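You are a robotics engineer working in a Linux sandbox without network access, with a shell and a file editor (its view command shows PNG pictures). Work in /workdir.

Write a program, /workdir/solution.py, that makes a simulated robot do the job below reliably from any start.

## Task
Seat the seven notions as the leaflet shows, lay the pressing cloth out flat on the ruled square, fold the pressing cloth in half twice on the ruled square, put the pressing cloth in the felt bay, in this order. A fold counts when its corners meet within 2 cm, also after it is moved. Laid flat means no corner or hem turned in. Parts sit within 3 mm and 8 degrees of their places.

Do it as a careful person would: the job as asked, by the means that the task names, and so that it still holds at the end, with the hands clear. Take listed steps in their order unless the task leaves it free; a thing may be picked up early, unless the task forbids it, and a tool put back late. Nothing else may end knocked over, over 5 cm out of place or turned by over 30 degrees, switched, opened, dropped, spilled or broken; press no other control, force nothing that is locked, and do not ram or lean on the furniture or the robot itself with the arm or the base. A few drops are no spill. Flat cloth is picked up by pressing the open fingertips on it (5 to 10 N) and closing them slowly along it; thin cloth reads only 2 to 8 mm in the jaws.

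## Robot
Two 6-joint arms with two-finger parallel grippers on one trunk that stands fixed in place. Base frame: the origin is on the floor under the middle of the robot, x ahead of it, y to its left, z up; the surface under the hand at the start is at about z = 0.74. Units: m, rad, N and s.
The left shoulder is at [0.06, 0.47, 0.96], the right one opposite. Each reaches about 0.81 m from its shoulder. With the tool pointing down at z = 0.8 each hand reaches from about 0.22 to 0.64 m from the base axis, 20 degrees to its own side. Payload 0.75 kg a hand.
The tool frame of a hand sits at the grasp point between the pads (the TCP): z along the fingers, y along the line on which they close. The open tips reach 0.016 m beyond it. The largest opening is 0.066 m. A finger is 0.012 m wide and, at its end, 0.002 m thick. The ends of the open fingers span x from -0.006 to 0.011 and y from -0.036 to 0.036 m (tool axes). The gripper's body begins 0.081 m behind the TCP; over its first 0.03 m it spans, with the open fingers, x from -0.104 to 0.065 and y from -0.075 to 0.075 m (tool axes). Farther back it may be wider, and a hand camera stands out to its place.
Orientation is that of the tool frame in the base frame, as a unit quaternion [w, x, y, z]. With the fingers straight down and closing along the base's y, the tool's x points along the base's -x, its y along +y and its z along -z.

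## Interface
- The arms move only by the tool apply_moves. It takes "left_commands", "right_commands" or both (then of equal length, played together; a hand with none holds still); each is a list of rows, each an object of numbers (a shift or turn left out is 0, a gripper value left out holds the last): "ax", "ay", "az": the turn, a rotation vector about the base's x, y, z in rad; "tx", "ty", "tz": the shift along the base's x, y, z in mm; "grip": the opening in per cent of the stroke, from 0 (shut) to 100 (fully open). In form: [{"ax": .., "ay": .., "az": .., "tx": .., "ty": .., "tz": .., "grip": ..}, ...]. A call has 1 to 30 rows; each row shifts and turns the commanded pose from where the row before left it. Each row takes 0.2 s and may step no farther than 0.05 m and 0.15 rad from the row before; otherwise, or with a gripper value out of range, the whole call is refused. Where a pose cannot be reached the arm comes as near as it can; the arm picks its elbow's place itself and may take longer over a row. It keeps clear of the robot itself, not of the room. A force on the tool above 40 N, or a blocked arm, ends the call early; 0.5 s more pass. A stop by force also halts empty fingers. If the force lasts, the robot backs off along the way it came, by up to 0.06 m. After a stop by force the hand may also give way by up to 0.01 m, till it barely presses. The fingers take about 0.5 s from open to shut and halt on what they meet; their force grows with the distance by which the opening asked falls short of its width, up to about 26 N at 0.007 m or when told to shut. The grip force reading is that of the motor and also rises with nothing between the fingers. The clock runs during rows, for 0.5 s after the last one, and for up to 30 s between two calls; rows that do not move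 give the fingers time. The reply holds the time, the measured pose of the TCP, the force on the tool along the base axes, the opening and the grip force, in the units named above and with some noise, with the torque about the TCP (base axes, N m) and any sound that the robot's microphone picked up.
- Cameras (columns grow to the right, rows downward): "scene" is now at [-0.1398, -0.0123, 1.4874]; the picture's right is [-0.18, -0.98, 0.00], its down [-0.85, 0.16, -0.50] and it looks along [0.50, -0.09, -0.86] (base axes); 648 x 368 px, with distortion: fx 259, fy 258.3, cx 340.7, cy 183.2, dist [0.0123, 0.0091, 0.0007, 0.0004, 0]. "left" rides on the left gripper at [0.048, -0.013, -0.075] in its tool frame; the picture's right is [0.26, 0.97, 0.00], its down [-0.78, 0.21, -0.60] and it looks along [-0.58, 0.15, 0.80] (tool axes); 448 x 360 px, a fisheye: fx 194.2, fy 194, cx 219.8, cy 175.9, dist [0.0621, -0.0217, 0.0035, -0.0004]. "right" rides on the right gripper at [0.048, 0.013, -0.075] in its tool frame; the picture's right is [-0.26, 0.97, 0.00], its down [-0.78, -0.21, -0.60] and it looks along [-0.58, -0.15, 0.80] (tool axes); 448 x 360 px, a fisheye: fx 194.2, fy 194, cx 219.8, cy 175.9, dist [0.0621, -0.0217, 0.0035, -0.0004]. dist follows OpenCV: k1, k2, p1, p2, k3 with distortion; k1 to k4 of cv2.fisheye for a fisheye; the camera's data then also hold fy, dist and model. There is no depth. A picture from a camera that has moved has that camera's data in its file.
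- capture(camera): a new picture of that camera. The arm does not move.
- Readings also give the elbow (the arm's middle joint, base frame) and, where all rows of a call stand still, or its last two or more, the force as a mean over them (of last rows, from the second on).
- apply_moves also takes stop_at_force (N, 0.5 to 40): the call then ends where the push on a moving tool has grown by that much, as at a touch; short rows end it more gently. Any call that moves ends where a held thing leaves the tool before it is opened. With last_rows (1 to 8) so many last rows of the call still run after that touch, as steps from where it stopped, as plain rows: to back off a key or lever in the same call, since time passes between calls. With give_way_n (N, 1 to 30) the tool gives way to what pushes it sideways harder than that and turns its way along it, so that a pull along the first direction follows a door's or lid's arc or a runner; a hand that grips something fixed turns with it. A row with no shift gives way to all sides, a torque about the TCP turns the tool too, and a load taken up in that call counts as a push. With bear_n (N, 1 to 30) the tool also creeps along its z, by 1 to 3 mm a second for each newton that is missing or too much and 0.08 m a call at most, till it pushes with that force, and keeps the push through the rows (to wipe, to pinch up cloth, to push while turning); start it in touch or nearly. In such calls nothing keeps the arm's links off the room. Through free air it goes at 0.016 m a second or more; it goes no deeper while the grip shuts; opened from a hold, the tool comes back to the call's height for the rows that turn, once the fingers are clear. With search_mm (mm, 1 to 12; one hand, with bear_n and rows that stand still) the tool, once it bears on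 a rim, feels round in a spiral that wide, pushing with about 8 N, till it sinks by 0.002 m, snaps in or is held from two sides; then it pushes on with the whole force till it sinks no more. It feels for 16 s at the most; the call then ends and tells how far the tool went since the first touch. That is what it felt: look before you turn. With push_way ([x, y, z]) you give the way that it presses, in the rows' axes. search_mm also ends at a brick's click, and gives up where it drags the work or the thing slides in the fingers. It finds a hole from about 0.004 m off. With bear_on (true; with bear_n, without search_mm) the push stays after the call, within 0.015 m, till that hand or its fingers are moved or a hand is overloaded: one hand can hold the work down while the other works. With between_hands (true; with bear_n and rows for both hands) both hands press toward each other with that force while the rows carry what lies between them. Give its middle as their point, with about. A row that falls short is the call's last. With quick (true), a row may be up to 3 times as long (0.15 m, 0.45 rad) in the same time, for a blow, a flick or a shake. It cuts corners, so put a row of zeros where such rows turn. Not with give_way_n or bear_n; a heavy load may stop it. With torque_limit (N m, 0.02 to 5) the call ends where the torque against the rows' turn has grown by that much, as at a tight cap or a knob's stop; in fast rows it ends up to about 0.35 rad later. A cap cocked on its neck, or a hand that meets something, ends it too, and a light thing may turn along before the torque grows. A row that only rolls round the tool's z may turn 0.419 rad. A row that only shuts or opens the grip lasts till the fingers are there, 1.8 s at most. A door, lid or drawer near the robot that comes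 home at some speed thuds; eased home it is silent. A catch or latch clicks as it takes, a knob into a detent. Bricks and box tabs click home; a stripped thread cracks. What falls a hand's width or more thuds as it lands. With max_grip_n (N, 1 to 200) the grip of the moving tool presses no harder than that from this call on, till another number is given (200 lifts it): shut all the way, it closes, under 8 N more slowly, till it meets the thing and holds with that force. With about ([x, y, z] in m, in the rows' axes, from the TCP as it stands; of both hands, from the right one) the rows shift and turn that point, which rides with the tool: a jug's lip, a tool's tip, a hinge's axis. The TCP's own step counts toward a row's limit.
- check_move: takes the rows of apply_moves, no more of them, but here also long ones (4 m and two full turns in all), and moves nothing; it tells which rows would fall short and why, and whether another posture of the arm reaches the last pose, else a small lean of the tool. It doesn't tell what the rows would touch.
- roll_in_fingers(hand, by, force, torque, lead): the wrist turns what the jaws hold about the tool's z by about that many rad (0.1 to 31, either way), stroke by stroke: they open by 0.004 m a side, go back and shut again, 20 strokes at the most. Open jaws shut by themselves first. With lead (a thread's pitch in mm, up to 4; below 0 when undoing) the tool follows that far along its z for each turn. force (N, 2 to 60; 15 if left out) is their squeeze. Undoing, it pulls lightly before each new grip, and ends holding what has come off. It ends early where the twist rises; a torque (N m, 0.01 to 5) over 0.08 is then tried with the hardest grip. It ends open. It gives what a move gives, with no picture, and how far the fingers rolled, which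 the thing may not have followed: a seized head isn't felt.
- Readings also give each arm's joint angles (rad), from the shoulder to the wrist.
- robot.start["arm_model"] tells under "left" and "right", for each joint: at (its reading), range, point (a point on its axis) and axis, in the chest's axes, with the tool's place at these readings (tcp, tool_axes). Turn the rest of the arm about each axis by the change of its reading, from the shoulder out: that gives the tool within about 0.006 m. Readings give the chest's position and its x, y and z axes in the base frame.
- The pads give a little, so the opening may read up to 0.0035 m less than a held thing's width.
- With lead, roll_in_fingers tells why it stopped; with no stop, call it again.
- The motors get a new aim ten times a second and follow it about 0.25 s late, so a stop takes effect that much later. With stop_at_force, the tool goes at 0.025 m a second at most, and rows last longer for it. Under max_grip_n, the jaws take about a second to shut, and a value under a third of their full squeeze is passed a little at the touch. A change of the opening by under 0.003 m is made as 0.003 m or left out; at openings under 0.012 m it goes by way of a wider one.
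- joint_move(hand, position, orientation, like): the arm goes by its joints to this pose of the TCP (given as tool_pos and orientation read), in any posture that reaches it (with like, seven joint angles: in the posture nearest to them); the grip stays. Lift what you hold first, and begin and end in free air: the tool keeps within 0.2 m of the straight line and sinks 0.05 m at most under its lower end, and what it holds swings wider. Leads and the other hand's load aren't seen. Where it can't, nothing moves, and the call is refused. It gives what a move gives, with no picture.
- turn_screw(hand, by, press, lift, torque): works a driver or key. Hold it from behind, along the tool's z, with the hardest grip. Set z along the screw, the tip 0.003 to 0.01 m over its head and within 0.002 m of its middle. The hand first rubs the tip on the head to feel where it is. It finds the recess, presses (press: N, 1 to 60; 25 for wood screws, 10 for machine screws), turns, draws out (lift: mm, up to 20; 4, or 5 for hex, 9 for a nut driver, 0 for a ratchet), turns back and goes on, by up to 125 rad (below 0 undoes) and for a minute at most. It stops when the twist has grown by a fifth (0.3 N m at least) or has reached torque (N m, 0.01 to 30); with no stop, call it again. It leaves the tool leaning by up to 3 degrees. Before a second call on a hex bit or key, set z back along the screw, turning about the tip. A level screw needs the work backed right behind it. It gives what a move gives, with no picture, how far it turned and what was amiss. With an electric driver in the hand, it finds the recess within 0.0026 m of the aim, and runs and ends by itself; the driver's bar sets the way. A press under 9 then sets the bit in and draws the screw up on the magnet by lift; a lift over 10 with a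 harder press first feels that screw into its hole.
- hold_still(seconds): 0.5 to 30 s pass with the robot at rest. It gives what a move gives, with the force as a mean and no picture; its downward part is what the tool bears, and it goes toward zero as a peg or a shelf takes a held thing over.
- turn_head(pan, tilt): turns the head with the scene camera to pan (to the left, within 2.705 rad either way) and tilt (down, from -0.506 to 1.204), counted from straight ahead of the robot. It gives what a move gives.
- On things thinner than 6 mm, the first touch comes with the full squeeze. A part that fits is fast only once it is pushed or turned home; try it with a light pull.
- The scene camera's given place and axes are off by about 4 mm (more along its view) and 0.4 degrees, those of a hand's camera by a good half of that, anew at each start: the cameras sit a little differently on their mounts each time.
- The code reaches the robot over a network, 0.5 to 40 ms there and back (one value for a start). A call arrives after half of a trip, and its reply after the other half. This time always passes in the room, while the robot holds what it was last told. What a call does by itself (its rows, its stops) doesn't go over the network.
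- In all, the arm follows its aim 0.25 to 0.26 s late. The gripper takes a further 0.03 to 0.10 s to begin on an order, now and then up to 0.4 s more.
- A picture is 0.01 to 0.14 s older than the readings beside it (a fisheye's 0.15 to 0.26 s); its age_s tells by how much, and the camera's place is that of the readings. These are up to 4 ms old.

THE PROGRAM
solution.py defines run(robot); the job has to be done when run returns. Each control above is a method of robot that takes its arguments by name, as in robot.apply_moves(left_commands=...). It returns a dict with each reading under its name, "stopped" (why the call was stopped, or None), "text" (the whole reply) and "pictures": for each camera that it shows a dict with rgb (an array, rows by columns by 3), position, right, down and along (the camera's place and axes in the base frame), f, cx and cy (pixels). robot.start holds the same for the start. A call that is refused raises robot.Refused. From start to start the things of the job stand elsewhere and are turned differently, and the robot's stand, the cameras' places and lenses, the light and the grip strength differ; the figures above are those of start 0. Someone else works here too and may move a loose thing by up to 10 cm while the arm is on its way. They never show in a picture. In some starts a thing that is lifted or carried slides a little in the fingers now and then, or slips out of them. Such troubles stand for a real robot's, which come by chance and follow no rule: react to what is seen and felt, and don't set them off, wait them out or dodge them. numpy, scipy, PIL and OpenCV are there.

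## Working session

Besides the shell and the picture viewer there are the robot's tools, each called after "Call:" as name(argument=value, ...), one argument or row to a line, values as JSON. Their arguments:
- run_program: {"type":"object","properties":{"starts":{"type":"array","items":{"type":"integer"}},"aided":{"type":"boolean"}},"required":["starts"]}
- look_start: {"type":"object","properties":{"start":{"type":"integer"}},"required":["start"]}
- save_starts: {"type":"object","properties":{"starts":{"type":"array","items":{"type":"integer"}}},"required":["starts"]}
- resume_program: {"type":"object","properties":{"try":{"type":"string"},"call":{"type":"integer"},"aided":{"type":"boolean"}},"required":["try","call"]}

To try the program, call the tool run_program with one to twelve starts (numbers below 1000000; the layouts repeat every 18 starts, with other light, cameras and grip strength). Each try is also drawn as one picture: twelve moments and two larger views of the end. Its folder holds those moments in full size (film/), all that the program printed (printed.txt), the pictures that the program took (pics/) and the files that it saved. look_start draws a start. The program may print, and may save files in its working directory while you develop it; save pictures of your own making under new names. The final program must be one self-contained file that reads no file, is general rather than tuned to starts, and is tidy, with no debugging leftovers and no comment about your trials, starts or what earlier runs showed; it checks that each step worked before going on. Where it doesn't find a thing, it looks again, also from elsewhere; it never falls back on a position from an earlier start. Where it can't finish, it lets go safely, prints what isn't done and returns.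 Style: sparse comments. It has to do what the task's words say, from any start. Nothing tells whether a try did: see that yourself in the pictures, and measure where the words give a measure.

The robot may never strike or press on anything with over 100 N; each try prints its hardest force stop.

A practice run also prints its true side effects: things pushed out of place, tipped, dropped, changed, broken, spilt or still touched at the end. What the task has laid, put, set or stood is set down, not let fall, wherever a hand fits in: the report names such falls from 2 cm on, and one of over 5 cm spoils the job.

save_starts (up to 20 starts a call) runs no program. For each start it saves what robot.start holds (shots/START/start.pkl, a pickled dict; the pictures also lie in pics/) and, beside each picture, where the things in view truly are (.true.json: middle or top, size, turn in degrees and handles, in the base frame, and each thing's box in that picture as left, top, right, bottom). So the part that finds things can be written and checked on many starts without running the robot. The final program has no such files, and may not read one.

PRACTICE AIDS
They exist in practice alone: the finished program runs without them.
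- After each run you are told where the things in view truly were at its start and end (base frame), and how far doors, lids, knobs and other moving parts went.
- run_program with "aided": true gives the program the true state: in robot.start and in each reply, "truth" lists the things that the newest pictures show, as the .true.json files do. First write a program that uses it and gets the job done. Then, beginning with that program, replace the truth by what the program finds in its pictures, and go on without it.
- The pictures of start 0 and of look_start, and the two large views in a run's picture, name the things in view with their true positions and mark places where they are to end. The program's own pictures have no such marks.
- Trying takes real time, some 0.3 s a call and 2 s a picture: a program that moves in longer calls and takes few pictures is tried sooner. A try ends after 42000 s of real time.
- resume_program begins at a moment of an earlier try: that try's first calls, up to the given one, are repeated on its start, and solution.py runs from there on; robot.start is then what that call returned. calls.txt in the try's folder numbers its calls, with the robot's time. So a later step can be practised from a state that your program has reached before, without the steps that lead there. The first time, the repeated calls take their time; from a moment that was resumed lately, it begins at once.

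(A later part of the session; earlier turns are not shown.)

View /workdir/view/b.png

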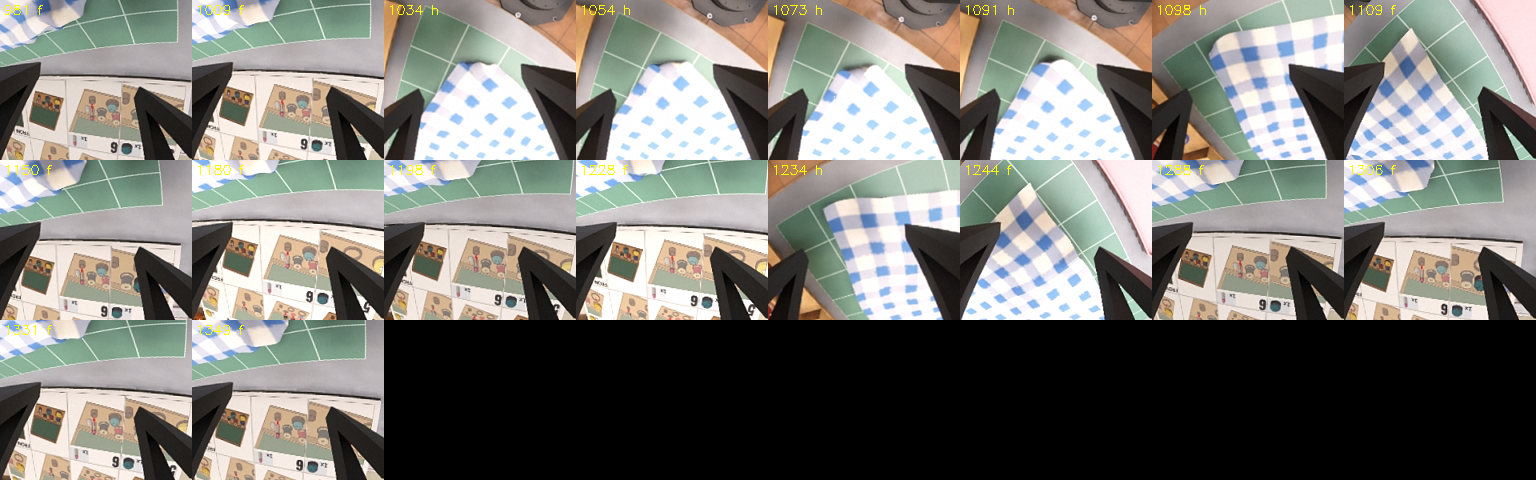

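View /workdir/view/a.png

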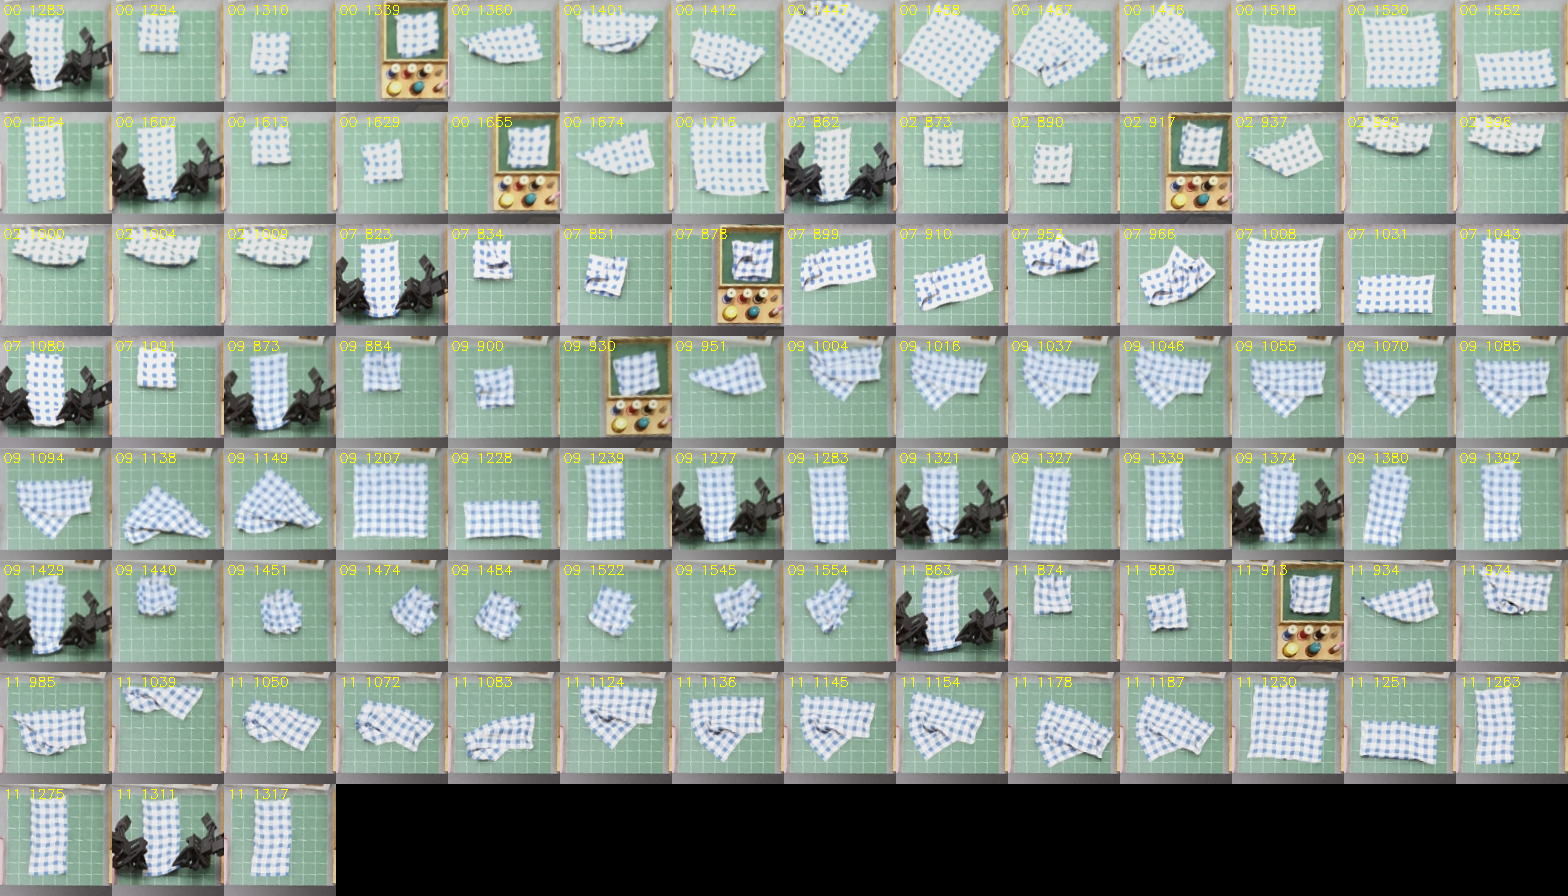

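```bash
cd /workdir; cat > cv5.py <<'E'
from cv import *
ims=[]
for n,f in pics('227_start1001','left'):
    if n>960:
        d=loadpic(f)
        if d['position'][0]>0.42: ims.append(label(big(d['rgb'][0:110,90:250],1.6),f"{n}"))
show('a',montage(ims,6,1.0))
E
python3 cv5.py; for s in 224_start182 224_start186 224_start191 217_start164 217_start171; do echo "## $s"; grep -E "choose_pair|flat|hang|close_look|lay_out|take_two|Failed|area" runs/$s/log.txt | sed 's/, /,/g; s/  */ /g; s/array//; s/== call//; s/\[[0-9.]*,[0-9.]*\]$//' | cut -c1-130 | head -24; done
```

```text
## 224_start182
 raise Failed("the ruled square was not found")
<run_path>.Failed: the ruled square was not found
## 224_start186
57 choose_pair ([([-22,188],(0,0),1.2),([108,-94],(0,0),1.42)],([0.,0.,0.])) 
79 take_two_corners True 
84 lay_out True 
 99 t 182.8 flat
 area 0.425 0.97 80 [([1,183],0),([-33,-157],0),([160,-172],1),([172,191],27)]
109 choose_pair ([([-63,83],(0,0),1.54),([157,-9],(0,1),1.05)],([0.,0.,0.])) 
134 take_two_corners False 
 138 t 255.9 hang
152 choose_pair ([([-51,148],(0,0),1.38),([20,-129],(0,0),1.1)],([0.,0.,0.])) 
180 take_two_corners True 
185 lay_out True 
 198 t 391.5 flat
 area 0.795 0.99 17 [([-156,155],6),([-161,-123],3),([99,-108],-1),([88,181],-4)]
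 spread = hang_and_lay(rig) if top is None else open_out(rig,top)
 if ROUNDS[0]>Q.get('rounds',3): raise Failed('dev limit')
<run_path>.Failed: dev limit
## 224_start191
58 choose_pair ([([-33,150],(0,0),0.33),([114,84],(0,1),0.23)],([-0.03, 0. , 0. ])) 
66 choose_pair ([([-35,150],(0,0),0.29),([66,97],(0,1),0.32)],([ 0. ,-0.03, 0. ])) 
75 choose_pair ([([-35,149],(0,0),0.39),([76,44],(0,1),0.91)],([0.,0.,0.])) 
98 take_two_corners True 
103 lay_out True 
 118 t 239.3 flat
 area 0.777 0.92 70 [([-135,57],19),([-45,-229],61),([237,-139],0),([139,150],0)]
120 choose_pair ([([-111,70],(0,0),1.38),([60,-196],(0,0),1.1)],([0.,0.,0.])) 
136 take_two_corners False 
 139 t 274.6 hang
142 choose_pair ([([-121,45],(1,0),1.18),([38,-192],(0,0),1.1)],([0.03,0.03,0. ])) 
151 choose_pair ([([-121,45],(1,0),1.14),([35,-192],(0,0),1.1)],([0.03,0.03,0. ])) 
160 choose_pair ([([133,156],(0,0),0.31),([145,-142],(0,0),1.21)],([-0.09, 0. , 0. ])) 
190 take_two_corners False 
 193 t 376.5 hang
 spread = hang_and_lay(rig) if top is None else open_out(rig,top)
 if ROUNDS[0]>Q.get('rounds',3): raise Failed('dev limit')
<run_path>.Failed: dev limit
## 217_start164
 cloth = smooth(rig) if hang_and_lay(rig) else None
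 File "solution.py",line 2055,in hang_and_lay
 raise Failed("the cloth could not be brought onto the ruled square")
<run_path>.Failed: the cloth could not be brought onto the ruled square
## 217_start171
73 choose_pair ([([179,-17],(0,0),1.32),([-5,-165],(1,1),0.84)],([-0.06, 0.06, 0. ])) 
83 choose_pair ([([95,112],(0,0),1.37),([26,-146],(1,0),0.32)],([0.,0.,0.])) 
86 take_two_corners False 
 89 t 158.7 hang
92 choose_pair ([([95,112],(0,0),1.34),([27,-147],(1,0),0.34)],([0.,0.,0.])) 
98 take_two_corners False 
 101 t 181.0 hang
```

View /workdir/view/a.png

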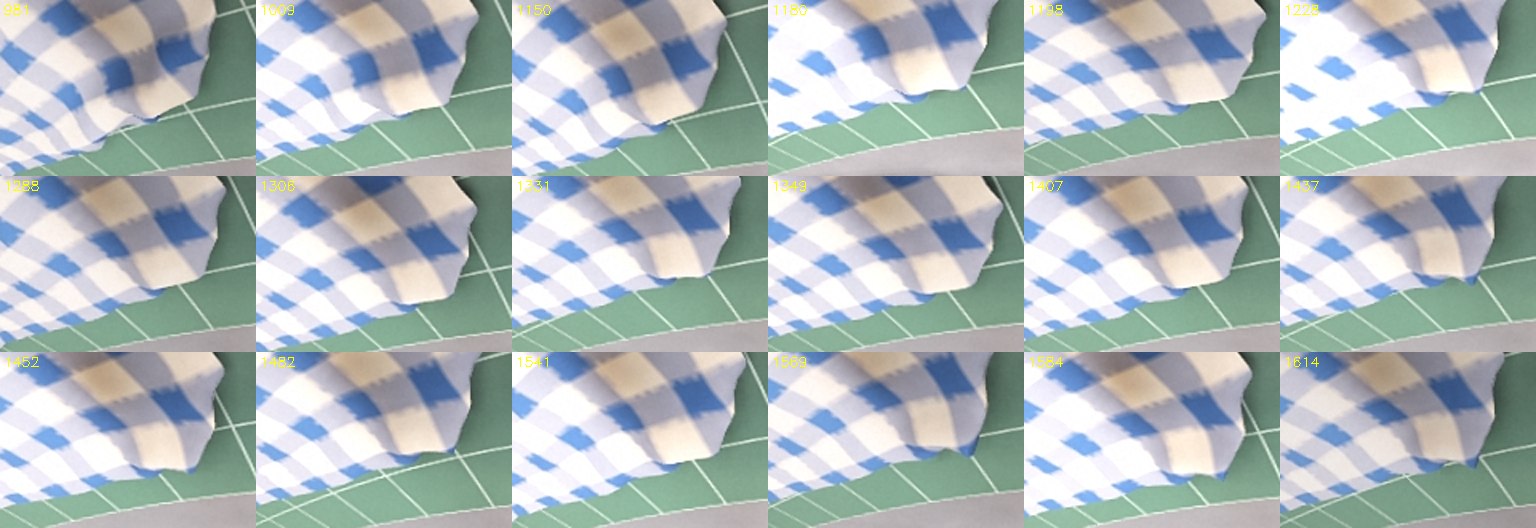

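```bash
cd /workdir; for f in $(grep -l "open_out" runs/*/log.txt); do echo "## $f"; awk '/draw_from_bay/{p=1} p&&/pinch|open_out|flat|draw_from/{print} /flat/{p=0}' $f | sed 's/  */ /g; s/drift \[[^]]*\]//' | cut -c1-90 | head -9; done | head -70; for r in runs/21[57]_* runs/224_*; do grep -E -A3 "^[0-9]+ F2" $r/log.txt | grep -E "F2|area" | tr -d '\n' ; echo; done > /tmp/q.txt; python3 - <<'E'
import re,numpy as np
for l in open('/tmp/q.txt'):
    for m in re.finditer(r'F2 1:(\S+) 3:(\S+) 2:(\S+) G(\d+)\s+area (\S+) \S+ \S+ (\[.*?\)\])',l):
        C=np.array([c[0] for c in eval(m[6])]); print(m[1],m[2],m[3],'G',m[4],m[5],np.linalg.norm(C-np.roll(C,-1,0),axis=1).round())
import glob,json
print([ (i,[round(x,2) for x in [t for t in json.load(open(glob.glob(f'/workdir/shots/{i}/pics/*scene.true.json')[0])) if t['name']=='ruled square'][0]['top'][:2]]) for i in range(18)])
E
cat > cv6.py <<'E'
from cv import *
for r,ns in (('1000',(1294,1613)),('1002',(873,)),('1007',(834,1043,1091)),('1009',(884,)),('1011',(874,))):
    r='227_start'+r; rig=rig_of(r)
    for n,f in pics(r,'scene'):
        if n in ns:
            c=ClothMap(scene_of(rig,f),rig.mat); C=c.sheet(); print(r,n,(1e3*sides_of(C)).round(),[(1e3*rig.mat.local(k.p)[:2]).round().tolist() for k in C])
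E
python3 cv6.py
```

```text
## runs/222_start148/log.txt
55 draw_from_bay None [0.0, 0.0]
72 pinch left [ 7. 116. 2.] yaw -107 lean 23  w 0.002 True
81 pinch right [ 80. -153. 0.] yaw -41 lean 0  w 0.0018 True
99 open_out True [0.0, 0.0]
## runs/223_start148/log.txt
54 draw_from_bay None [0.0, 0.0]
67 pinch left [ 36. 130. 2.] yaw -87 lean 19  w 0.0043 True
80 pinch right [115. -86. 1.] yaw 19 lean 8  w 0.0018 True
98 open_out True [0.0, 0.0]
## runs/224_start180/log.txt
359 draw_from_bay None [0.0, 0.0]
374 pinch left [ 57. 140. 0.] yaw -112 lean 0  w 0.0021 True
384 pinch right [126. -92. 1.] yaw 15 lean 11  w 0.0018 True
399 open_out True [0.0, 0.0]
== call 413 t 769.9 flat
## runs/224_start186/log.txt
## runs/224_start188/log.txt
353 draw_from_bay None [0.0, 0.0]
368 pinch left [ 46. 113. 3.] yaw -100 lean 34  w 0.0026 True
378 pinch right [ 120. -101. 1.] yaw 19 lean 8  w 0.0018 True
393 open_out True [0.0, 0.0]
== call 396 t 733.3 flat
## runs/224_start189/log.txt
311 draw_from_bay None [0.0, 0.0]
314 open_out False [0.0, 0.0]
339 pinch right [ 55. -81. 0.] yaw 28 lean 0  w 0.0021 True
350 pinch left [-24. 127. 0.] yaw -95 lean 0  w 0.0018 True
== call 382 t 739.7 flat
## runs/224_start191/log.txt
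227_start1000 1294 [151. 143. 158. 148.] [[19.0, 113.0], [12.0, -38.0], [155.0, -43.0], [167.0, 114.0]]
227_start1000 1613 [142. 145. 154. 147.] [[11.0, 105.0], [22.0, -36.0], [166.0, -39.0], [158.0, 115.0]]
227_start1002 873 [146. 134. 150. 149.] [[6.0, 109.0], [9.0, -37.0], [143.0, -43.0], [155.0, 106.0]]
227_start1007 834 [155. 152. 143. 151.] [[2.0, 119.0], [1.0, -36.0], [152.0, -21.0], [153.0, 122.0]]
227_start1007 1043 [145. 290. 146. 303.] [[-137.0, 115.0], [-137.0, -30.0], [153.0, -24.0], [166.0, 122.0]]
227_start1007 1091 [157. 158. 142. 151.] [[21.0, 120.0], [11.0, -37.0], [169.0, -25.0], [172.0, 118.0]]
227_start1009 884 [142. 146. 153. 157.] [[4.0, 110.0], [8.0, -32.0], [154.0, -35.0], [160.0, 117.0]]
227_start1011 874 [148. 143. 135. 167.] [[0.0, 118.0], [18.0, -29.0], [161.0, -25.0], [167.0, 110.0]]Traceback (most recent call last):
  File "<stdin>", line 6, in <module>
TypeError: string indices must be integers, not 'str'
```

```bash
cd /workdir; cat > cv6.py <<'E'
from cv import *
r='227_start1002'; rig=rig_of(r); print(rig.mat.p)
P=pics(r,'scene'); print([n for n,f in pics(r)][-16:])
v=scene_of(rig,P[-1][1]); ch=find_checks(v,rig.mat); local=rig.mat.local(ch)[:,:2]; print(local.min(0),local.max(0))
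show('a',montage([label(loadpic(f)['rgb'],str(n)) for n,f in (P[-9],P[-8],P[-1])],3,0.8))
for r in ('1000','1002','1004','1005','1007','1008','1009','1010','1011'):
    r='227_start'+r; rig=rig_of(r)
    for n,f in pics(r,'scene')[3:]:
        ch=find_checks(scene_of(rig,f),rig.mat)
        if ch is not None and rig.mat.local(ch)[:,1].mean()<-0.25: print(r,n,(1e3*np.ptp(ch,axis=0)).round())
E
python3 cv6.py; tail -28 runs/227_start1002/calls.txt | tr '\n' ';'; python3 - <<'E'
import glob,json
o=[]
for i in range(18):
    d=json.load(open(glob.glob(f'/workdir/shots/{i}/pics/*scene.true.json')[0])); d=d if isinstance(d,list) else [v for v in d.values() if isinstance(v,list)][0]
    o.append((i,[round(x,2) for x in [t for t in d if t['name']=='ruled square'][0]['top'][:2]]))
print(o)
E
```

```text
[ 0.3941 -0.1783  0.74  ]
[896, 917, 920, 937, 940, 952, 962, 992, 994, 996, 998, 1000, 1002, 1004, 1006, 1009]
932 1550.1 s apply_moves;933 1551.6 s apply_moves;934 1553.6 s apply_moves;935 1555.5 s apply_moves;936 1560.9 s apply_moves;937 1561.9 s hold_still;938 1561.9 s capture;939 1563.0 s hold_still;940 1563.0 s capture;941 1564.1 s hold_still;942 1564.1 s capture;943 1565.1 s hold_still;944 1565.1 s capture;945 1566.2 s hold_still;946 1566.2 s capture;947 1567.3 s hold_still;948 1567.3 s capture;949 1568.3 s hold_still;950 1568.3 s capture;951 1569.4 s hold_still;952 1569.4 s capture;953 1571.0 s apply_moves;954 1572.0 s hold_still;955 1572.0 s capture;956 1573.8 s apply_moves;957 1576.2 s apply_moves;958 1577.1 s apply_moves;959 1579.0 s apply_moves;[(0, [0.4, -0.08]), (1, [0.4, -0.13]), (2, [0.45, -0.13]), (3, [0.4, -0.18]), (4, [0.45, -0.13]), (5, [0.4, -0.08]), (6, [0.4, -0.08]), (7, [0.4, -0.08]), (8, [0.4, -0.18]), (9, [0.4, -0.13]), (10, [0.4, -0.13]), (11, [0.5, -0.08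]), (12, [0.4, -0.18]), (13, [0.4, -0.13]), (14, [0.4, -0.18]), (15, [0.4, -0.18]), (16, [0.4, -0.13]), (17, [0.4, -0.08])]Traceback (most recent call last):
  File "/workdir/cv6.py", line 4, in <module>
    v=scene_of(rig,P[-1][1]); ch=find_checks(v,rig.mat); local=rig.mat.local(ch)[:,:2]; print(local.min(0),local.max(0))
                                                               ~~~~~~~~~~~~~~~~~^^^^^^
IndexError: too many indices for array: array is 1-dimensional, but 2 were indexed
```

View /workdir/view/a.png

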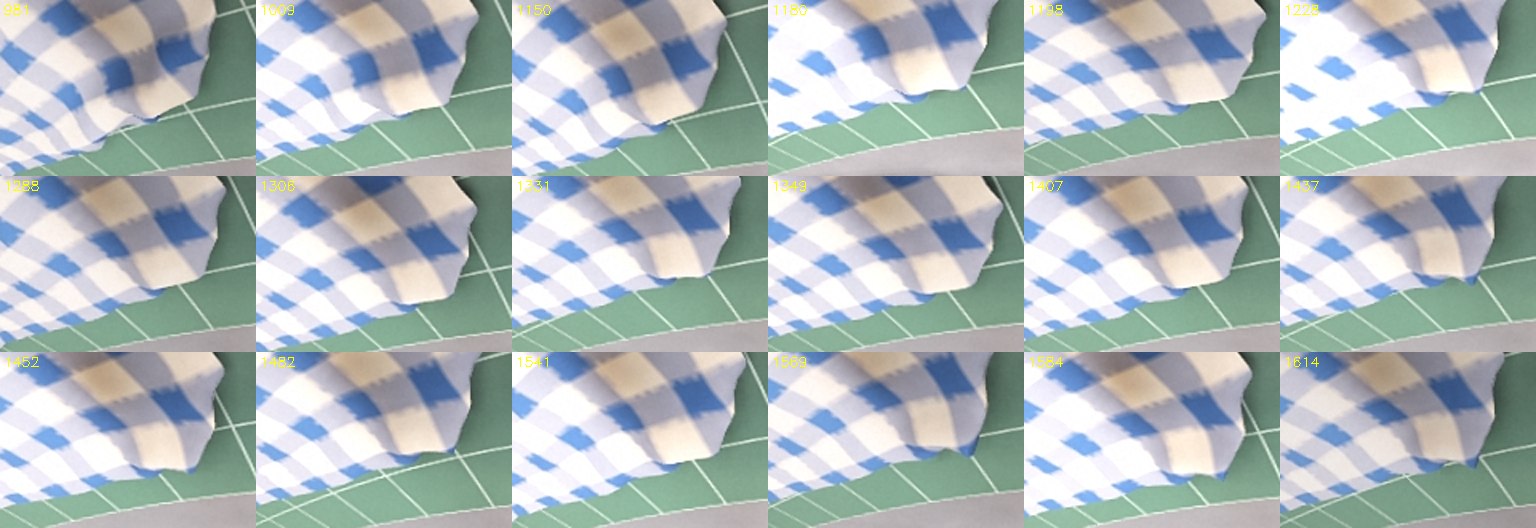

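```bash
cd /workdir; cat sub.py; cat src/c_mat.py | sed -n 60,152p; python3 - <<'E'
from sub import sub
sub('D','''def find_checks(view, mat):
    """Where the cloth's blue checks lie, on the ruled square or off it."""''','''def find_checks(view, mat, least=0.17):
    """Where the cloth's blue checks lie, on the ruled square or off it; fainter ones count if few are seen."""''')
sub('D','''disc(6)) > 0.17) & (blue > 0.22)''','''disc(6)) > least) & (blue > 1.3 * least)''')
E
python3 build.py; cat > cv6.py <<'E'
from cv import *
ims=[]
for r,ns in (('1002',(917,992,873,937)),('1009',(930,1004,1440)),('1000',(1401,1339))):
  r='227_start'+r; rig=rig_of(r)
  for n,f in pics(r,'scene'):
    if n in ns:
        v=scene_of(rig,f); out=[]
        for least in (0.17,0.13,0.1,0.075):
            ch=find_checks(v,rig.mat,least); out.append(None if ch is None else (len(ch),(1e3*np.ptp(ch,axis=0))[:2].round().tolist()))
        print(r,n,out,ClothMap(v,rig.mat).area)
for r in ('1000','1002','1004','1005','1007','1008','1009','1010','1011'):
    r='227_start'+r; rig=rig_of(r)
    for n,f in pics(r,'scene')[3:]:
        ch=find_checks(scene_of(rig,f),rig.mat,0.13)
        if ch is not None and rig.mat.local(ch)[:,1].mean()<-0.25: print(r,n,(1e3*np.ptp(ch,axis=0)).round())
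E
python3 cv6.py
```

```text
def sub(f,a,b):
    f={'A':'src/a_geometry.py','B':'src/b_robot.py','C':'src/c_mat.py','D':'src/d_cloth_sight.py','E':'src/e_tray_sight.py','S':'src/f_notion_sight.py','F':'src/f_notions.py','G':'src/g_cloth.py','H':'src/h_fold.py','J':'src/i_job.py'}.get(f,f)
    t=open(f).read(); assert t.count(a)==1,(f,a,t.count(a)); open(f,'w').write(t.replace(a,b))
    fit = Fit(curves, along_ridges(view.ridges), spread, spans, start, least=0.03 if view.fisheye else 0.015)
    fit.view = view.placed(hold.nudged(fit.x) * mount)
    return fit


def first_fit_on_mat(view, mat, pivot):
    """As fit_on_mat, for an arm that may be several degrees off."""
    view.green, view.ridges = ruled_lines(view.rgb)
    near = blur(np.clip(view.ridges / 0.1, 0, 1), 3)
    cells = (np.array(list(itertools.product(range(-5, 5), range(-5, 5)))) + 0.5) / 8
    centres, inside = mat(np.c_[cells * MAT, np.zeros(len(cells))]), np.abs(cells).max(1) < 0.5
    hold, points = Pose(pivot, np.eye(3)), mat(MAT_LINES[0])
    mount = hold.inverse() * view.pose

    def on_green(moved):
        return sample(view.green, moved.project(centres)) @ np.where(inside, 1, -1)

    def rating(x):
        moved = view.placed(hold.nudged(x) * mount)
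        return sample(near, moved.project(points)).sum() + on_green(moved)

    shifts = [np.zeros(3)] + [0.012 * heading(a) for a in np.arange(4) * np.pi / 2]
    starts = [np.r_[shift, np.radians(angles)] for shift in shifts
              for angles in itertools.product(np.arange(-9, 10, 3), repeat=3)]
    fits = [fit_on_mat(view, mat, pivot, [0.015] * 3 + [0.1] * 3, [12, 8, 5, 3, 2], x)
            for x in sorted(starts, key=rating)[-8:]]
    return max(fits, key=lambda fit: fit.good.sum() + 5 * on_green(fit.view) - 4 * (length(fit.x[:3]) / 0.008) ** 2)


def look_on_mat(rig, arm):
    """A picture whose camera is placed by the mat's ruling, from which the arm learns too."""
    view = rig.look(arm)
    fit = fit_on_mat(view, rig.mat, arm.pose.p, [0.004] * 3 + [0.02] * 3, [10, 6, 3, 2])
    fit.view.sure = fit.good.sum() > 70 and fit.good.sum() > 0.7 * np.isfinite(fit.miss).sum()
    if not fit.view.sure:
        view.sure = False
        return view
    arm.learn(fit.x, fit.info)
    return fit.view


def white_balance(view, mat):
    """Gives the mat its known colour in this view and returns the gains for that."""
    cells = mat(lattice(*np.outer(MAT, np.arange(-3.5, 4) / 8), [0]))
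    colours = sample(blur(np.float32(view.raw), 1.0), view.project(cells)) + 1
    colour = np.median(colours[colours[:, 1] > 0.45 * colours[:, 1].max()], 0)
    gains = MAT_COLOUR * colour[1] / colour
    view.balance(gains)
    return gains


def calibrate_scene(rig):
    for pan, tilt in ((-0.1, 0.9), (-0.25, 1.0), (0.1, 1.0), (-0.1, 0.75)):
        rig.take(rig.robot.turn_head(pan=pan, tilt=tilt))
        rig.pause()
        view = rig.scene()
        for red, blue in itertools.product((1, 0.85, 1.18), repeat=2):
            view.balance(np.array([red, 1, blue]))
            rough = find_mat(view)
            if rough is not None:
                rig.gains["scene"] = white_balance(view, rough)
                rig.mat = find_mat(view)
            if rig.mat is not None:
                fit = fit_on_mat(view, rig.mat, view.pose.p, [0.005, 0.005, 0.008] + [0.007] * 3, [3, 2, 2])
                rig.scene_fix = fit.view.pose * view.pose.inverse()
                return
    raise Failed("the ruled square was not found")


def calibrate_arm(rig, arm):
    x, y = rig.mat.p[:2]
    near = np.clip(y + arm.side * 0.1, -0.3, 0.04) if arm.side < 0 else max(y + 0.12, 0.0)
    stations = [(x - 0.06, near, 0.97, -0.5), (x - 0.08, near - 0.03 * arm.side, 0.9, 0.0), (x, near, 0.9, -0.9)]
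    known = 0
    for *p, swing in stations + [(a, b, c + 0.03, d + 0.3) for a, b, c, d in stations]:
        rig.go(arm, arm.over(p, arm.outward(p) - arm.side * swing), width=OPENING, within=0.02)
        if known:
            known += look_on_mat(rig, arm).sure
        else:
            view = rig.look(arm)
            offset = fingers_offset(view)
            if offset is None:
                continue
            view.mount = view.mount.shifted(-offset)
            white_balance(view, rig.mat)
            fit = first_fit_on_mat(view.placed(arm.pose * view.mount), rig.mat, arm.pose.p)
            if fit.good.sum() > 150 and length(fit.x[:3]) < 0.028:
                arm.mount_error, known = offset, 1
                arm.learn(fit.x, fit.info)
                rig.gains[arm.name] = white_balance(fit.view, rig.mat)
        if known == 3:
            return
    raise Failed(f"the {arm.name} camera could not be matched to the ruled square")
227_start1002 873 [None, (65, [102.0, 114.0]), (194, [165.0, 120.0]), (338, [165.0, 126.0])] 0.02209725
227_start1002 917 [(39, [108.0, 60.0]), (263, [165.0, 171.0]), (486, [168.0, 180.0]), (839, [171.0, 201.0])] 0.0
227_start1002 937 [None, (132, [180.0, 189.0]), (343, [189.0, 273.0]), (561, [195.0, 279.0])] 0.031961250000000004
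227_start1002 992 [None, None, (201, [120.0, 246.0]), (403, [144.0, 279.0])] 0.0302085
227_start1009 930 [(199, [165.0, 144.0]), (430, [168.0, 147.0]), (678, [168.0, 153.0]), (968, [168.0, 159.0])] 0.0
227_start1009 1004 [(197, [108.0, 225.0]), (436, [186.0, 255.0]), (796, [207.0, 264.0]), (1261, [210.0, 270.0])] 0.04355775
227_start1009 1440 [(82, [102.0, 141.0]), (241, [162.0, 150.0]), (443, [168.0, 150.0]), (696, [168.0, 156.0])] 0.023557500000000002
227_start1000 1339 [(306, [180.0, 141.0]), (522, [180.0, 147.0]), (746, [186.0, 150.0]), (989, [186.0, 150.0])] 0.0
227_start1000 1401 [(156, [150.0, 267.0]), (487, [156.0, 276.0]), (792, [159.0, 279.0]), (1129, [165.0, 282.0])] 0.037921500000000004
227_start1000 1339 [180. 147.   0.]
227_start1000 1655 [171. 147.   0.]
227_start1002 917 [165. 171.   0.]
227_start1004 855 [174. 171.   0.]
227_start1005 882 [168. 168.   0.]
227_start1007 878 [168. 159.   0.]
227_start1007 1137 [153. 150.   0.]
227_start1008 809 [174. 171.   0.]
227_start1009 930 [168. 147.   0.]
227_start1010 771 [174. 147.   0.]
227_start1011 913 [132. 165.   0.]
227_start1011 1674 [159. 144.   0.]
```

```bash
cd /workdir; python3 - <<'E'
from sub import sub
t=open('src/d_cloth_sight.py').read()
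a=t.index('def find_checks'); b=t.index('def pink_tray_edge')
t=t[:a]+'''def find_checks(view, mat):
    """Where the cloth's blue checks lie, on the ruled square or off it; how much they stand out depends on the camera."""
    plan = Plan(mat.p[0] + np.array([-0.25, 0.3]), mat.p[1] + np.array([-0.56, 0.7]), 0.003, TABLE + 0.008)
    rgb = plan.draw(view, blur(view.rgb, 0.6))
    blue, level = tints(rgb)[1].astype(np.float32), rgb.mean(-1)
    blue = np.where(level > 0.4 * np.median(level), np.maximum(blue, 0), 0).astype(np.float32)
    contrast = np.minimum(cv2.morphologyEx(blue, cv2.MORPH_TOPHAT, disc(6)), blue / 1.3)
    contrast *= cv2.dilate(level, disc(5)) > 1.1 * np.median(level)
    peaks = np.sort(contrast[contrast == cv2.dilate(contrast, disc(7))])
    checks = contrast > np.clip(0.65 * peaks[-12], 0.08, 0.17)
    count, parts = cv2.connectedComponents(cv2.dilate(checks.astype(np.uint8), disc(6)))
    spots = cv2.connectedComponents(checks.astype(np.uint8))[1]
    votes = [0] + [len(np.unique(spots[checks & (parts == i)])) for i in range(1, count)]
    return plan.points[checks & (parts == np.argmax(votes))] if max(votes) >= 6 else None


'''+t[b:]
open('src/d_cloth_sight.py','w').write(t)
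E
python3 build.py; cat dev.py | head -40; cat > cv6.py <<'E'
from cv import *
import multiprocessing as mp
t=open('bak_src_227/d_cloth_sight.py').read(); exec(t[t.index('def find_checks'):t.index('def pink_tray')].replace('find_checks','old_checks'))
def one(s):
    r=f'227_start{s}'; rig=rig_of(r); E=[]; off=[]
    for n,f in pics(r,'scene')[1:]:
        v=scene_of(rig,f); c=ClothMap(v,rig.mat); B=[None if ch is None else np.r_[ch.min(0)[:2],ch.max(0)[:2]] for ch in (old_checks(v,rig.mat),find_checks(v,rig.mat))]
        if c.area>0.015 and c.enclosed>0.9:
            P=c.plan.points[c.mask]; T=np.r_[P.min(0)[:2],P.max(0)[:2]]; E.append([999 if b is None else 1e3*np.abs(b-T).max() for b in B])
        elif c.area<0.005: off.append((n,[None if b is None else (1e3*(b[2:]-b[:2])).round().astype(int).tolist() for b in B]))
    return f"{s} {np.percentile(E,[50,90,100],axis=0).T.round().tolist() if E else ''} {off}".replace(', ',',')
print('\n'.join(mp.Pool(6).map(one,range(1000,1012))))
ims=[label(big(loadpic(f)['rgb'][0:290,60:400],0.9),str(n)) if 'scene' not in f else label(big(loadpic(f)['rgb'][100:245,300:470],1.8),str(n)) for n,f in pics('227_start1007') if n>1078]
show('a',montage(ims,5,1.0))
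E
time python3 cv6.py
```

```text
import glob, pickle, json, sys
def source(parts=None):
    return "\n\n".join(open(f).read() for f in sorted(glob.glob('/workdir/src/*.py')) if parts is None or f.split('/')[-1][0] in parts)
exec(compile(source(),'merged','exec'))
open('/workdir/view/merged.py','w').write(source())
from mont import montage
np.set_printoptions(precision=4,suppress=True,linewidth=170)
def loadpic(f):
    p=json.load(open(f[:-4]+'.json')); p['rgb']=cv2.imread(f)[:,:,::-1].copy(); return p
def show(f,rgb): cv2.imwrite('/workdir/view/'+f+'.png',np.ascontiguousarray(np.clip(rgb,0,255).astype(np.uint8)[:,:,::-1]))
def truth(s):
    t={}
    for c in ['scene','left','right']:
        for th in json.load(open(f'/workdir/shots/{s}/pics/000_{c}.true.json'))['things']: t[th['name']]=th
    return t
def shot(s): return pickle.load(open(f'/workdir/shots/{s}/start.pkl','rb'))
def qR(q): return Rotation.from_quat([q[1],q[2],q[3],q[0]]).as_matrix()
def big(rgb,S): return cv2.resize(np.clip(rgb,0,255).astype(np.uint8),None,fx=S,fy=S,interpolation=cv2.INTER_CUBIC)
def dots(im,uv,S,col=(255,0,0),r=1):
    for u in np.reshape(uv,(-1,2)):
        if np.all(abs(u)<5000): cv2.circle(im,tuple((((u+0.5)*S-0.5)*16).astype(int)),int(r*16),col,-1,cv2.LINE_AA,4)
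def views(run):
    L,S=pickle.load(open((glob.glob(f'/workdir/runs/{run}/log.pkl')+glob.glob(f'/workdir/runs/{run}*/log.pkl'))[0],'rb')); out=[]
    for d in L:
        v=View.__new__(View); v.opening=OPENING; v.rgb=cv2.imdecode(np.frombuffer(d['jpg'],np.uint8),1).astype(np.float32)/d.get('scale',1); v.pose=Pose(d['p'],d['R'])
        for k in d:
            if k not in ('p','R','jpg'): setattr(v,k,d[k])
        if 'mount' in d: v.mount=Pose(*d['mount'])
        v.mat=Pose(*d['mat']) if d.get('mat') else Pose(*S[max(S)]['mat']) if S else None
        out.append(v)
    return out
def topview(v,xs,ys,cell,z=TABLE): return Plan(xs,ys,cell,z).draw(v)[::-1,::-1].copy()
def label(im,t):
    im=np.ascontiguousarray(np.clip(im,0,255).astype(np.uint8)); cv2.putText(im,str(t),(3,14),0,0.45,(255,255,0),1); return im
def upright(v): return v.rgb[::-1,::-1] if v.fisheye else v.rgb
def zoom(v,c,half=0.04,n=240):
    z=unit(c-v.pose.p); x=unit(np.cross(z,UP)); y=np.cross(z,x)
    g=np.linspace(-half,half,n); pts=c+g[None,:,None]*x+g[:,None,None]*y
    return np.clip(cv2.remap(v.rgb,v.project(pts).astype(np.float32),None,cv2.INTER_CUBIC),0,255).astype(np.uint8), pts
def tpos(v,n,key='centre'): return np.array(v.truth[n][key])+v.mat.p-v.truth['ruled square']['top']
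1000 [[32.0,40.0,73.0],[29.0,39.0,54.0]] [(5,[[156,180],[159,183]]),(550,[[156,180],[159,183]]),(552,[[156,180],[159,183]]),(1339,[[180,141],[180,141]]),(1655,[[168,141],[168,141]])]
1001 [[26.0,42.0,56.0],[25.0,28.0,56.0]] [(5,[[117,180],[123,180]]),(536,[[117,180],[162,180]]),(538,[[117,180],[162,183]])]
1002 [[154.0,999.0,999.0],[37.0,46.0,46.0]] [(5,[[114,177],[120,183]]),(548,[[114,177],[120,183]]),(550,[[114,180],[120,183]]),(917,[[108,60],[168,177]])]
1003  [(5,[[162,186],[162,186]])]
1004 [[26.0,30.0,31.0],[26.0,30.0,31.0]] [(5,[[159,186],[159,186]]),(548,[[159,186],[159,186]]),(550,[[159,186],[159,186]]),(855,[[171,171],[171,171]])]
1005 [[29.0,34.0,36.0],[29.0,34.0,36.0]] [(5,[[162,186],[162,186]]),(662,[[162,186],[162,186]]),(664,[[162,186],[162,186]]),(882,[[168,153],[168,153]])]
1006  [(5,[[159,183],[159,186]])]
1007 [[26.0,32.0,36.0],[26.0,32.0,36.0]] [(5,[[159,183],[159,183]]),(536,[[162,186],[159,186]]),(538,[[162,186],[162,186]]),(878,[[165,159],[165,159]]),(1137,[[150,147],[150,147]])]
1008 [[29.0,34.0,34.0],[29.0,34.0,34.0]] [(5,[[159,183],[159,183]]),(543,[[159,183],[159,186]]),(545,[[159,183],[159,186]]),(809,[[171,162],[171,162]])]
1009 [[34.0,58.0,105.0],[33.0,47.0,52.0]] [(5,[[117,84],[159,183]]),(571,[[117,153],[159,183]]),(573,[[117,84],[159,183]]),(930,[[165,144],[168,147]])]
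1010 [[36.0,49.0,61.0],[29.0,41.0,45.0]] [(5,[[117,111],[162,180]]),(548,[[117,180],[162,180]]),(550,[[117,111],[162,180]]),(771,[[171,135],[174,141]])]
1011 [[29.0,52.0,194.0],[29.0,44.0,55.0]] [(5,[[153,183],[159,183]]),(558,[[156,183],[159,183]]),(560,[[156,183],[159,183]]),(913,[[126,159],[126,159]]),(1674,[[156,138],[156,141]])]
real	0m18.041s
user	0m31.250s
sys	0m1.532s
```

View /workdir/view/a.png

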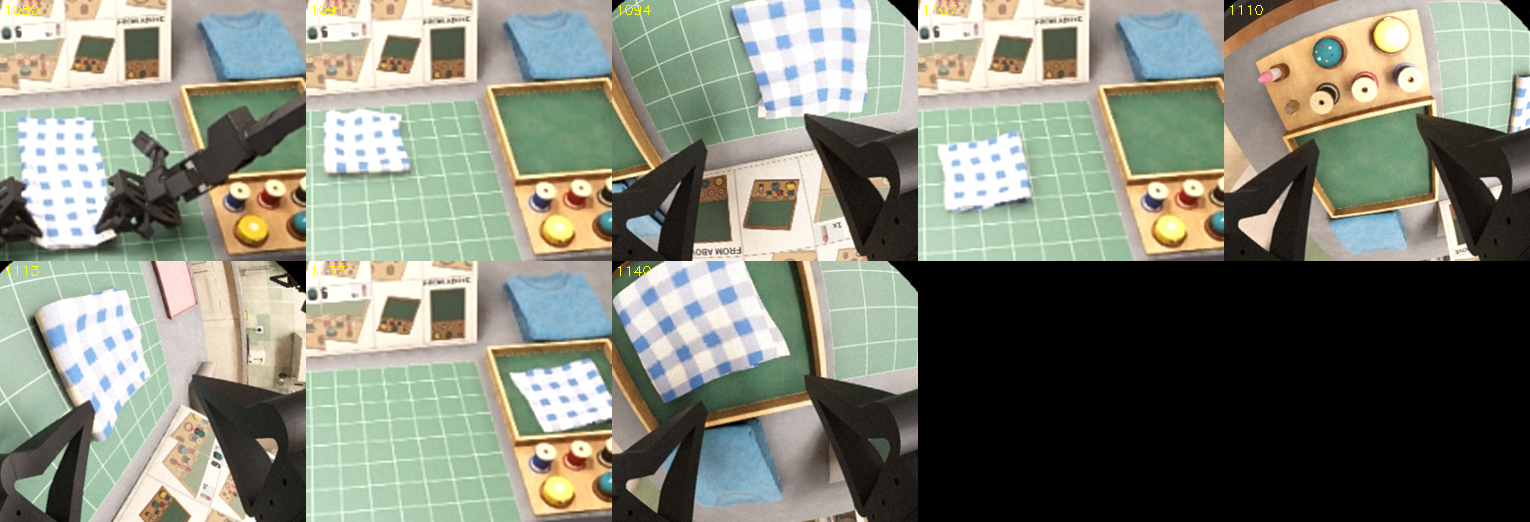

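```bash
cd /workdir; cat > t_len.py <<'E'
from cv import *
import multiprocessing as mp
def span(m,top):
    u,v=((m.plan.points[m.mask&m.on_mat]-top.p)@top.hems.T).T
    return [round(1e3*np.percentile(u[(v>a)&(v<b)],99.5)) if ((v>a)&(v<b)).any() else 0 for a,b in ((-0.03,0.03),(0.03,0.08))]
def one(r):
    out=[]
    for v in views(r):
        if v.tag=='z bay':
            m=ClothMap(v,Pose(*v.floor),0.001,BOARD+0.004,size=BAY_SIZE); top=m.top_corner(Corner(v.spot,v.hems,v.blue))
            C=np.array(v.truth['pressing cloth']['own_corners'])-v.truth['ruled square']['top']+v.mat.p
            out.append(f"{r} {span(m,top)} inset {(1e3*top.inset).round()} true u {np.sort(1e3*(C-top.p)@top.hems[0]).round()} v {np.sort(1e3*(C-top.p)@top.hems[1]).round()} G{1e3*max(length(a-b) for a,b in itertools.combinations(C,2)):.0f}")
    return out
R=[f.split('/')[3] for f in glob.glob('/workdir/runs/2[12][0-9]_*/log.txt') if 'meet' in open(f).read()]
print('\n'.join(sum(mp.Pool(6).map(one,sorted(R)),[])))
ims=[]
for s,n in ((1000,1339),(1000,1655),(1002,917),(1004,855),(1005,882),(1007,878),(1007,1137),(1008,809),(1009,930),(1010,771),(1011,913),(1011,1674)):
    f=[x for k,x in pics(f'227_start{s}','right') if k>n][0]; ims.append(label(big(loadpic(f)['rgb'][0:220,20:340],0.8),f'{s} {n}'))
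show('a',montage(ims,6,1.0))
E
time python3 t_len.py
```

```text
222_start148 [145, 151] inset [16. -0.] true u [-17. -14.  -7.   2.] v [-2.  0.  3.  8.] G20
226_start148 [142, 144] inset [18.  3.] true u [-20. -12.  -6.  -2.] v [-5. -3.  0.  5.] G19
226_start148 [145, 152] inset [16.  5.] true u [-18. -12.  -6.   1.] v [-4. -2. -0.  8.] G21
real	0m2.766s
user	0m4.134s
sys	0m0.975s
```

View /workdir/view/a.png

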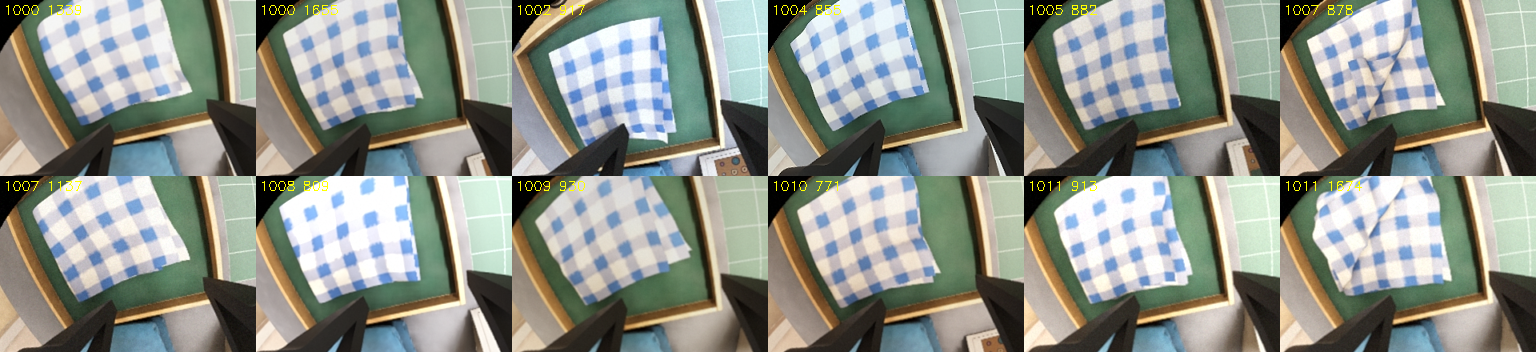

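```bash
cd /workdir; grep -n -A34 "^class Turned" src/e_tray_sight.py; grep -n -A12 "^def in_clear" src/*.py | cut -d- -f3-; grep -n -A22 "^class Pose" src/a_geometry.py | head -50; grep -n -A16 "^def fit_outline" src/*.py | cut -d- -f3-; grep -n -A14 "^class View" src/a_geometry.py
```

```text
4:class Turned:
5-    """A round shape, given by pairs of radius and height in mm."""
6-
7-    def __init__(self, *profile, dark=False):
8-        self.dark, (self.radius, self.height) = dark, np.max(profile, 0) / 1e3
9-        self.points = np.concatenate([circle([0, 0, z], r, 48)[0] for r, z in profile]) / 1e3
10-
11-    def outline(self, pose, eye, spacing=0.003):
12-        """Points and directions along its silhouette, which has the shape on its right."""
13-        points = pose(self.points)
14-        axis = unit(points.mean(0) - eye)
15-        across = unit(np.cross(axis, [0.6, 0.8, 0.1]))
16-        flat = (points - eye) @ np.c_[across, np.cross(axis, across)] * (length(points.mean(0) - eye) / ((points - eye) @ axis))[:, None]
17-        loop = cv2.convexHull((1e3 * flat).astype(np.float32), returnPoints=False)[:, 0]
18-        loop = np.r_[loop, loop[0]]
19-        marks = np.r_[0, np.cumsum(length(np.diff(flat[loop], axis=0)))]
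20-        count = max(12, int(marks[-1] / spacing))
21-        places = np.interp((np.arange(count) + 0.5) / count * marks[-1], marks, np.arange(len(marks)))
22-        a, b = points[loop[places.astype(int)]], points[loop[places.astype(int) + 1]]
23-        return a + (b - a) * (places % 1)[:, None], unit(b - a)
24-
25-
26-def in_clear(view, hidden=()):
27-    """The pixels that show neither the fingers nor these sets of points."""
28-    rows, columns = np.indices(view.rgb.shape[:2])
29-    clear = (np.hypot(columns - view.centre[0], rows - view.centre[1]) < (218 if view.fisheye else np.inf)).astype(np.uint8)
30-    hidden = list(hidden)
31-    if view.fisheye:
32-        hand = view.pose * view.mount.inverse()
33-        for side in (1, -1):
34-            slices = hand(finger_points(view.opening, side)).reshape(-1, 9, 3)
35-            hidden += list(np.concatenate([slices[:-1], slices[1:]], 1))
36-    for points in hidden:
37-        cv2.fillConvexPoly(clear, cv2.convexHull(view.project(points).round().astype(np.int32)), 0)
38-    return cv2.erode(clear, disc(2), borderValue=0).astype(np.float32)
src/e_tray_sight.py:26:def in_clear(view, hidden=()):
    """The pixels that show neither the fingers nor these sets of points."""
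    rows, columns = np.indices(view.rgb.shape[:2])
    clear = (np.hypot(columns - view.centre[0], rows - view.centre[1]) < (218 if view.fisheye else np.inf)).astype(np.uint8)
    hidden = list(hidden)
    if view.fisheye:
        hand = view.pose * view.mount.inverse()
        for side in (1, -1):
            slices = hand(finger_points(view.opening, side)).reshape(-1, 9, 3)
            hidden += list(np.concatenate([slices[:-1], slices[1:]], 1))
    for points in hidden:
        cv2.fillConvexPoly(clear, cv2.convexHull(view.project(points).round().astype(np.int32)), 0)
    return cv2.erode(clear, disc(2), borderValue=0).astype(np.float32)
54:class Pose:
55-    def __init__(self, p, R):
56-        self.p, self.R = np.array(p, float), np.array(R, float)
57-
58-    def __call__(self, local):
59-        return np.asarray(local, float) @ self.R.T + self.p
60-
61-    def local(self, world):
62-        return (np.asarray(world, float) - self.p) @ self.R
63-
64-    def __mul__(self, other):
65-        return Pose(self(other.p), self.R @ other.R)
66-
67-    def inverse(self):
68-        return Pose(-self.p @ self.R, self.R.T)
69-
70-    def nudged(self, twist):
71-        return Pose(self.p + twist[:3], turn(twist[3:]) @ self.R)
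72-
73-    def shifted(self, shift):
74-        return Pose(self.p + shift, self.R)
75-
76-    def twist_to(self, other):
src/e_tray_sight.py:53:def fit_outline(view, curve, pivot, response, spread, spans, least):
    """The twist about the pivot that brings points with directions along them onto edges."""
    points, along = curve
    ends = np.stack([points, points + 1e-4 * along]) - pivot.p
    spread = np.array(spread)
    free = np.flatnonzero(spread)

    def moved(x):
        twist = np.zeros(6)
        twist[free] = x
        return Pose(pivot.p + pivot.R @ twist[:3], turn(pivot.R @ twist[3:]))

    fit = Fit(lambda x: view.project(moved(x)(ends)), response, spread[free], spans, least=least)
    fit.change = moved(fit.x) * Pose(-pivot.p, np.eye(3))
    return fit


107:class View:
108-    """One picture with its lens and the camera's pose."""
109-
110-    def __init__(self, picture, gains=1.0):
111-        self.raw = np.asarray(picture["rgb"])[..., :3]
112-        self.balance(gains)
113-        u, _, v = np.linalg.svd(np.array([picture["right"], picture["down"], picture["along"]], float).T)
114-        self.pose = Pose(picture["position"], u @ v)
115-        self.focal = np.array([picture["f"], picture["fy"]], float)
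116-        self.centre = np.array([picture["cx"], picture["cy"]], float)
117-        self.dist = np.array(picture["dist"], float)
118-        self.fisheye = picture["model"] == "fisheye"
119-        self.sure = True
120-
121-    def balance(self, gains):
```

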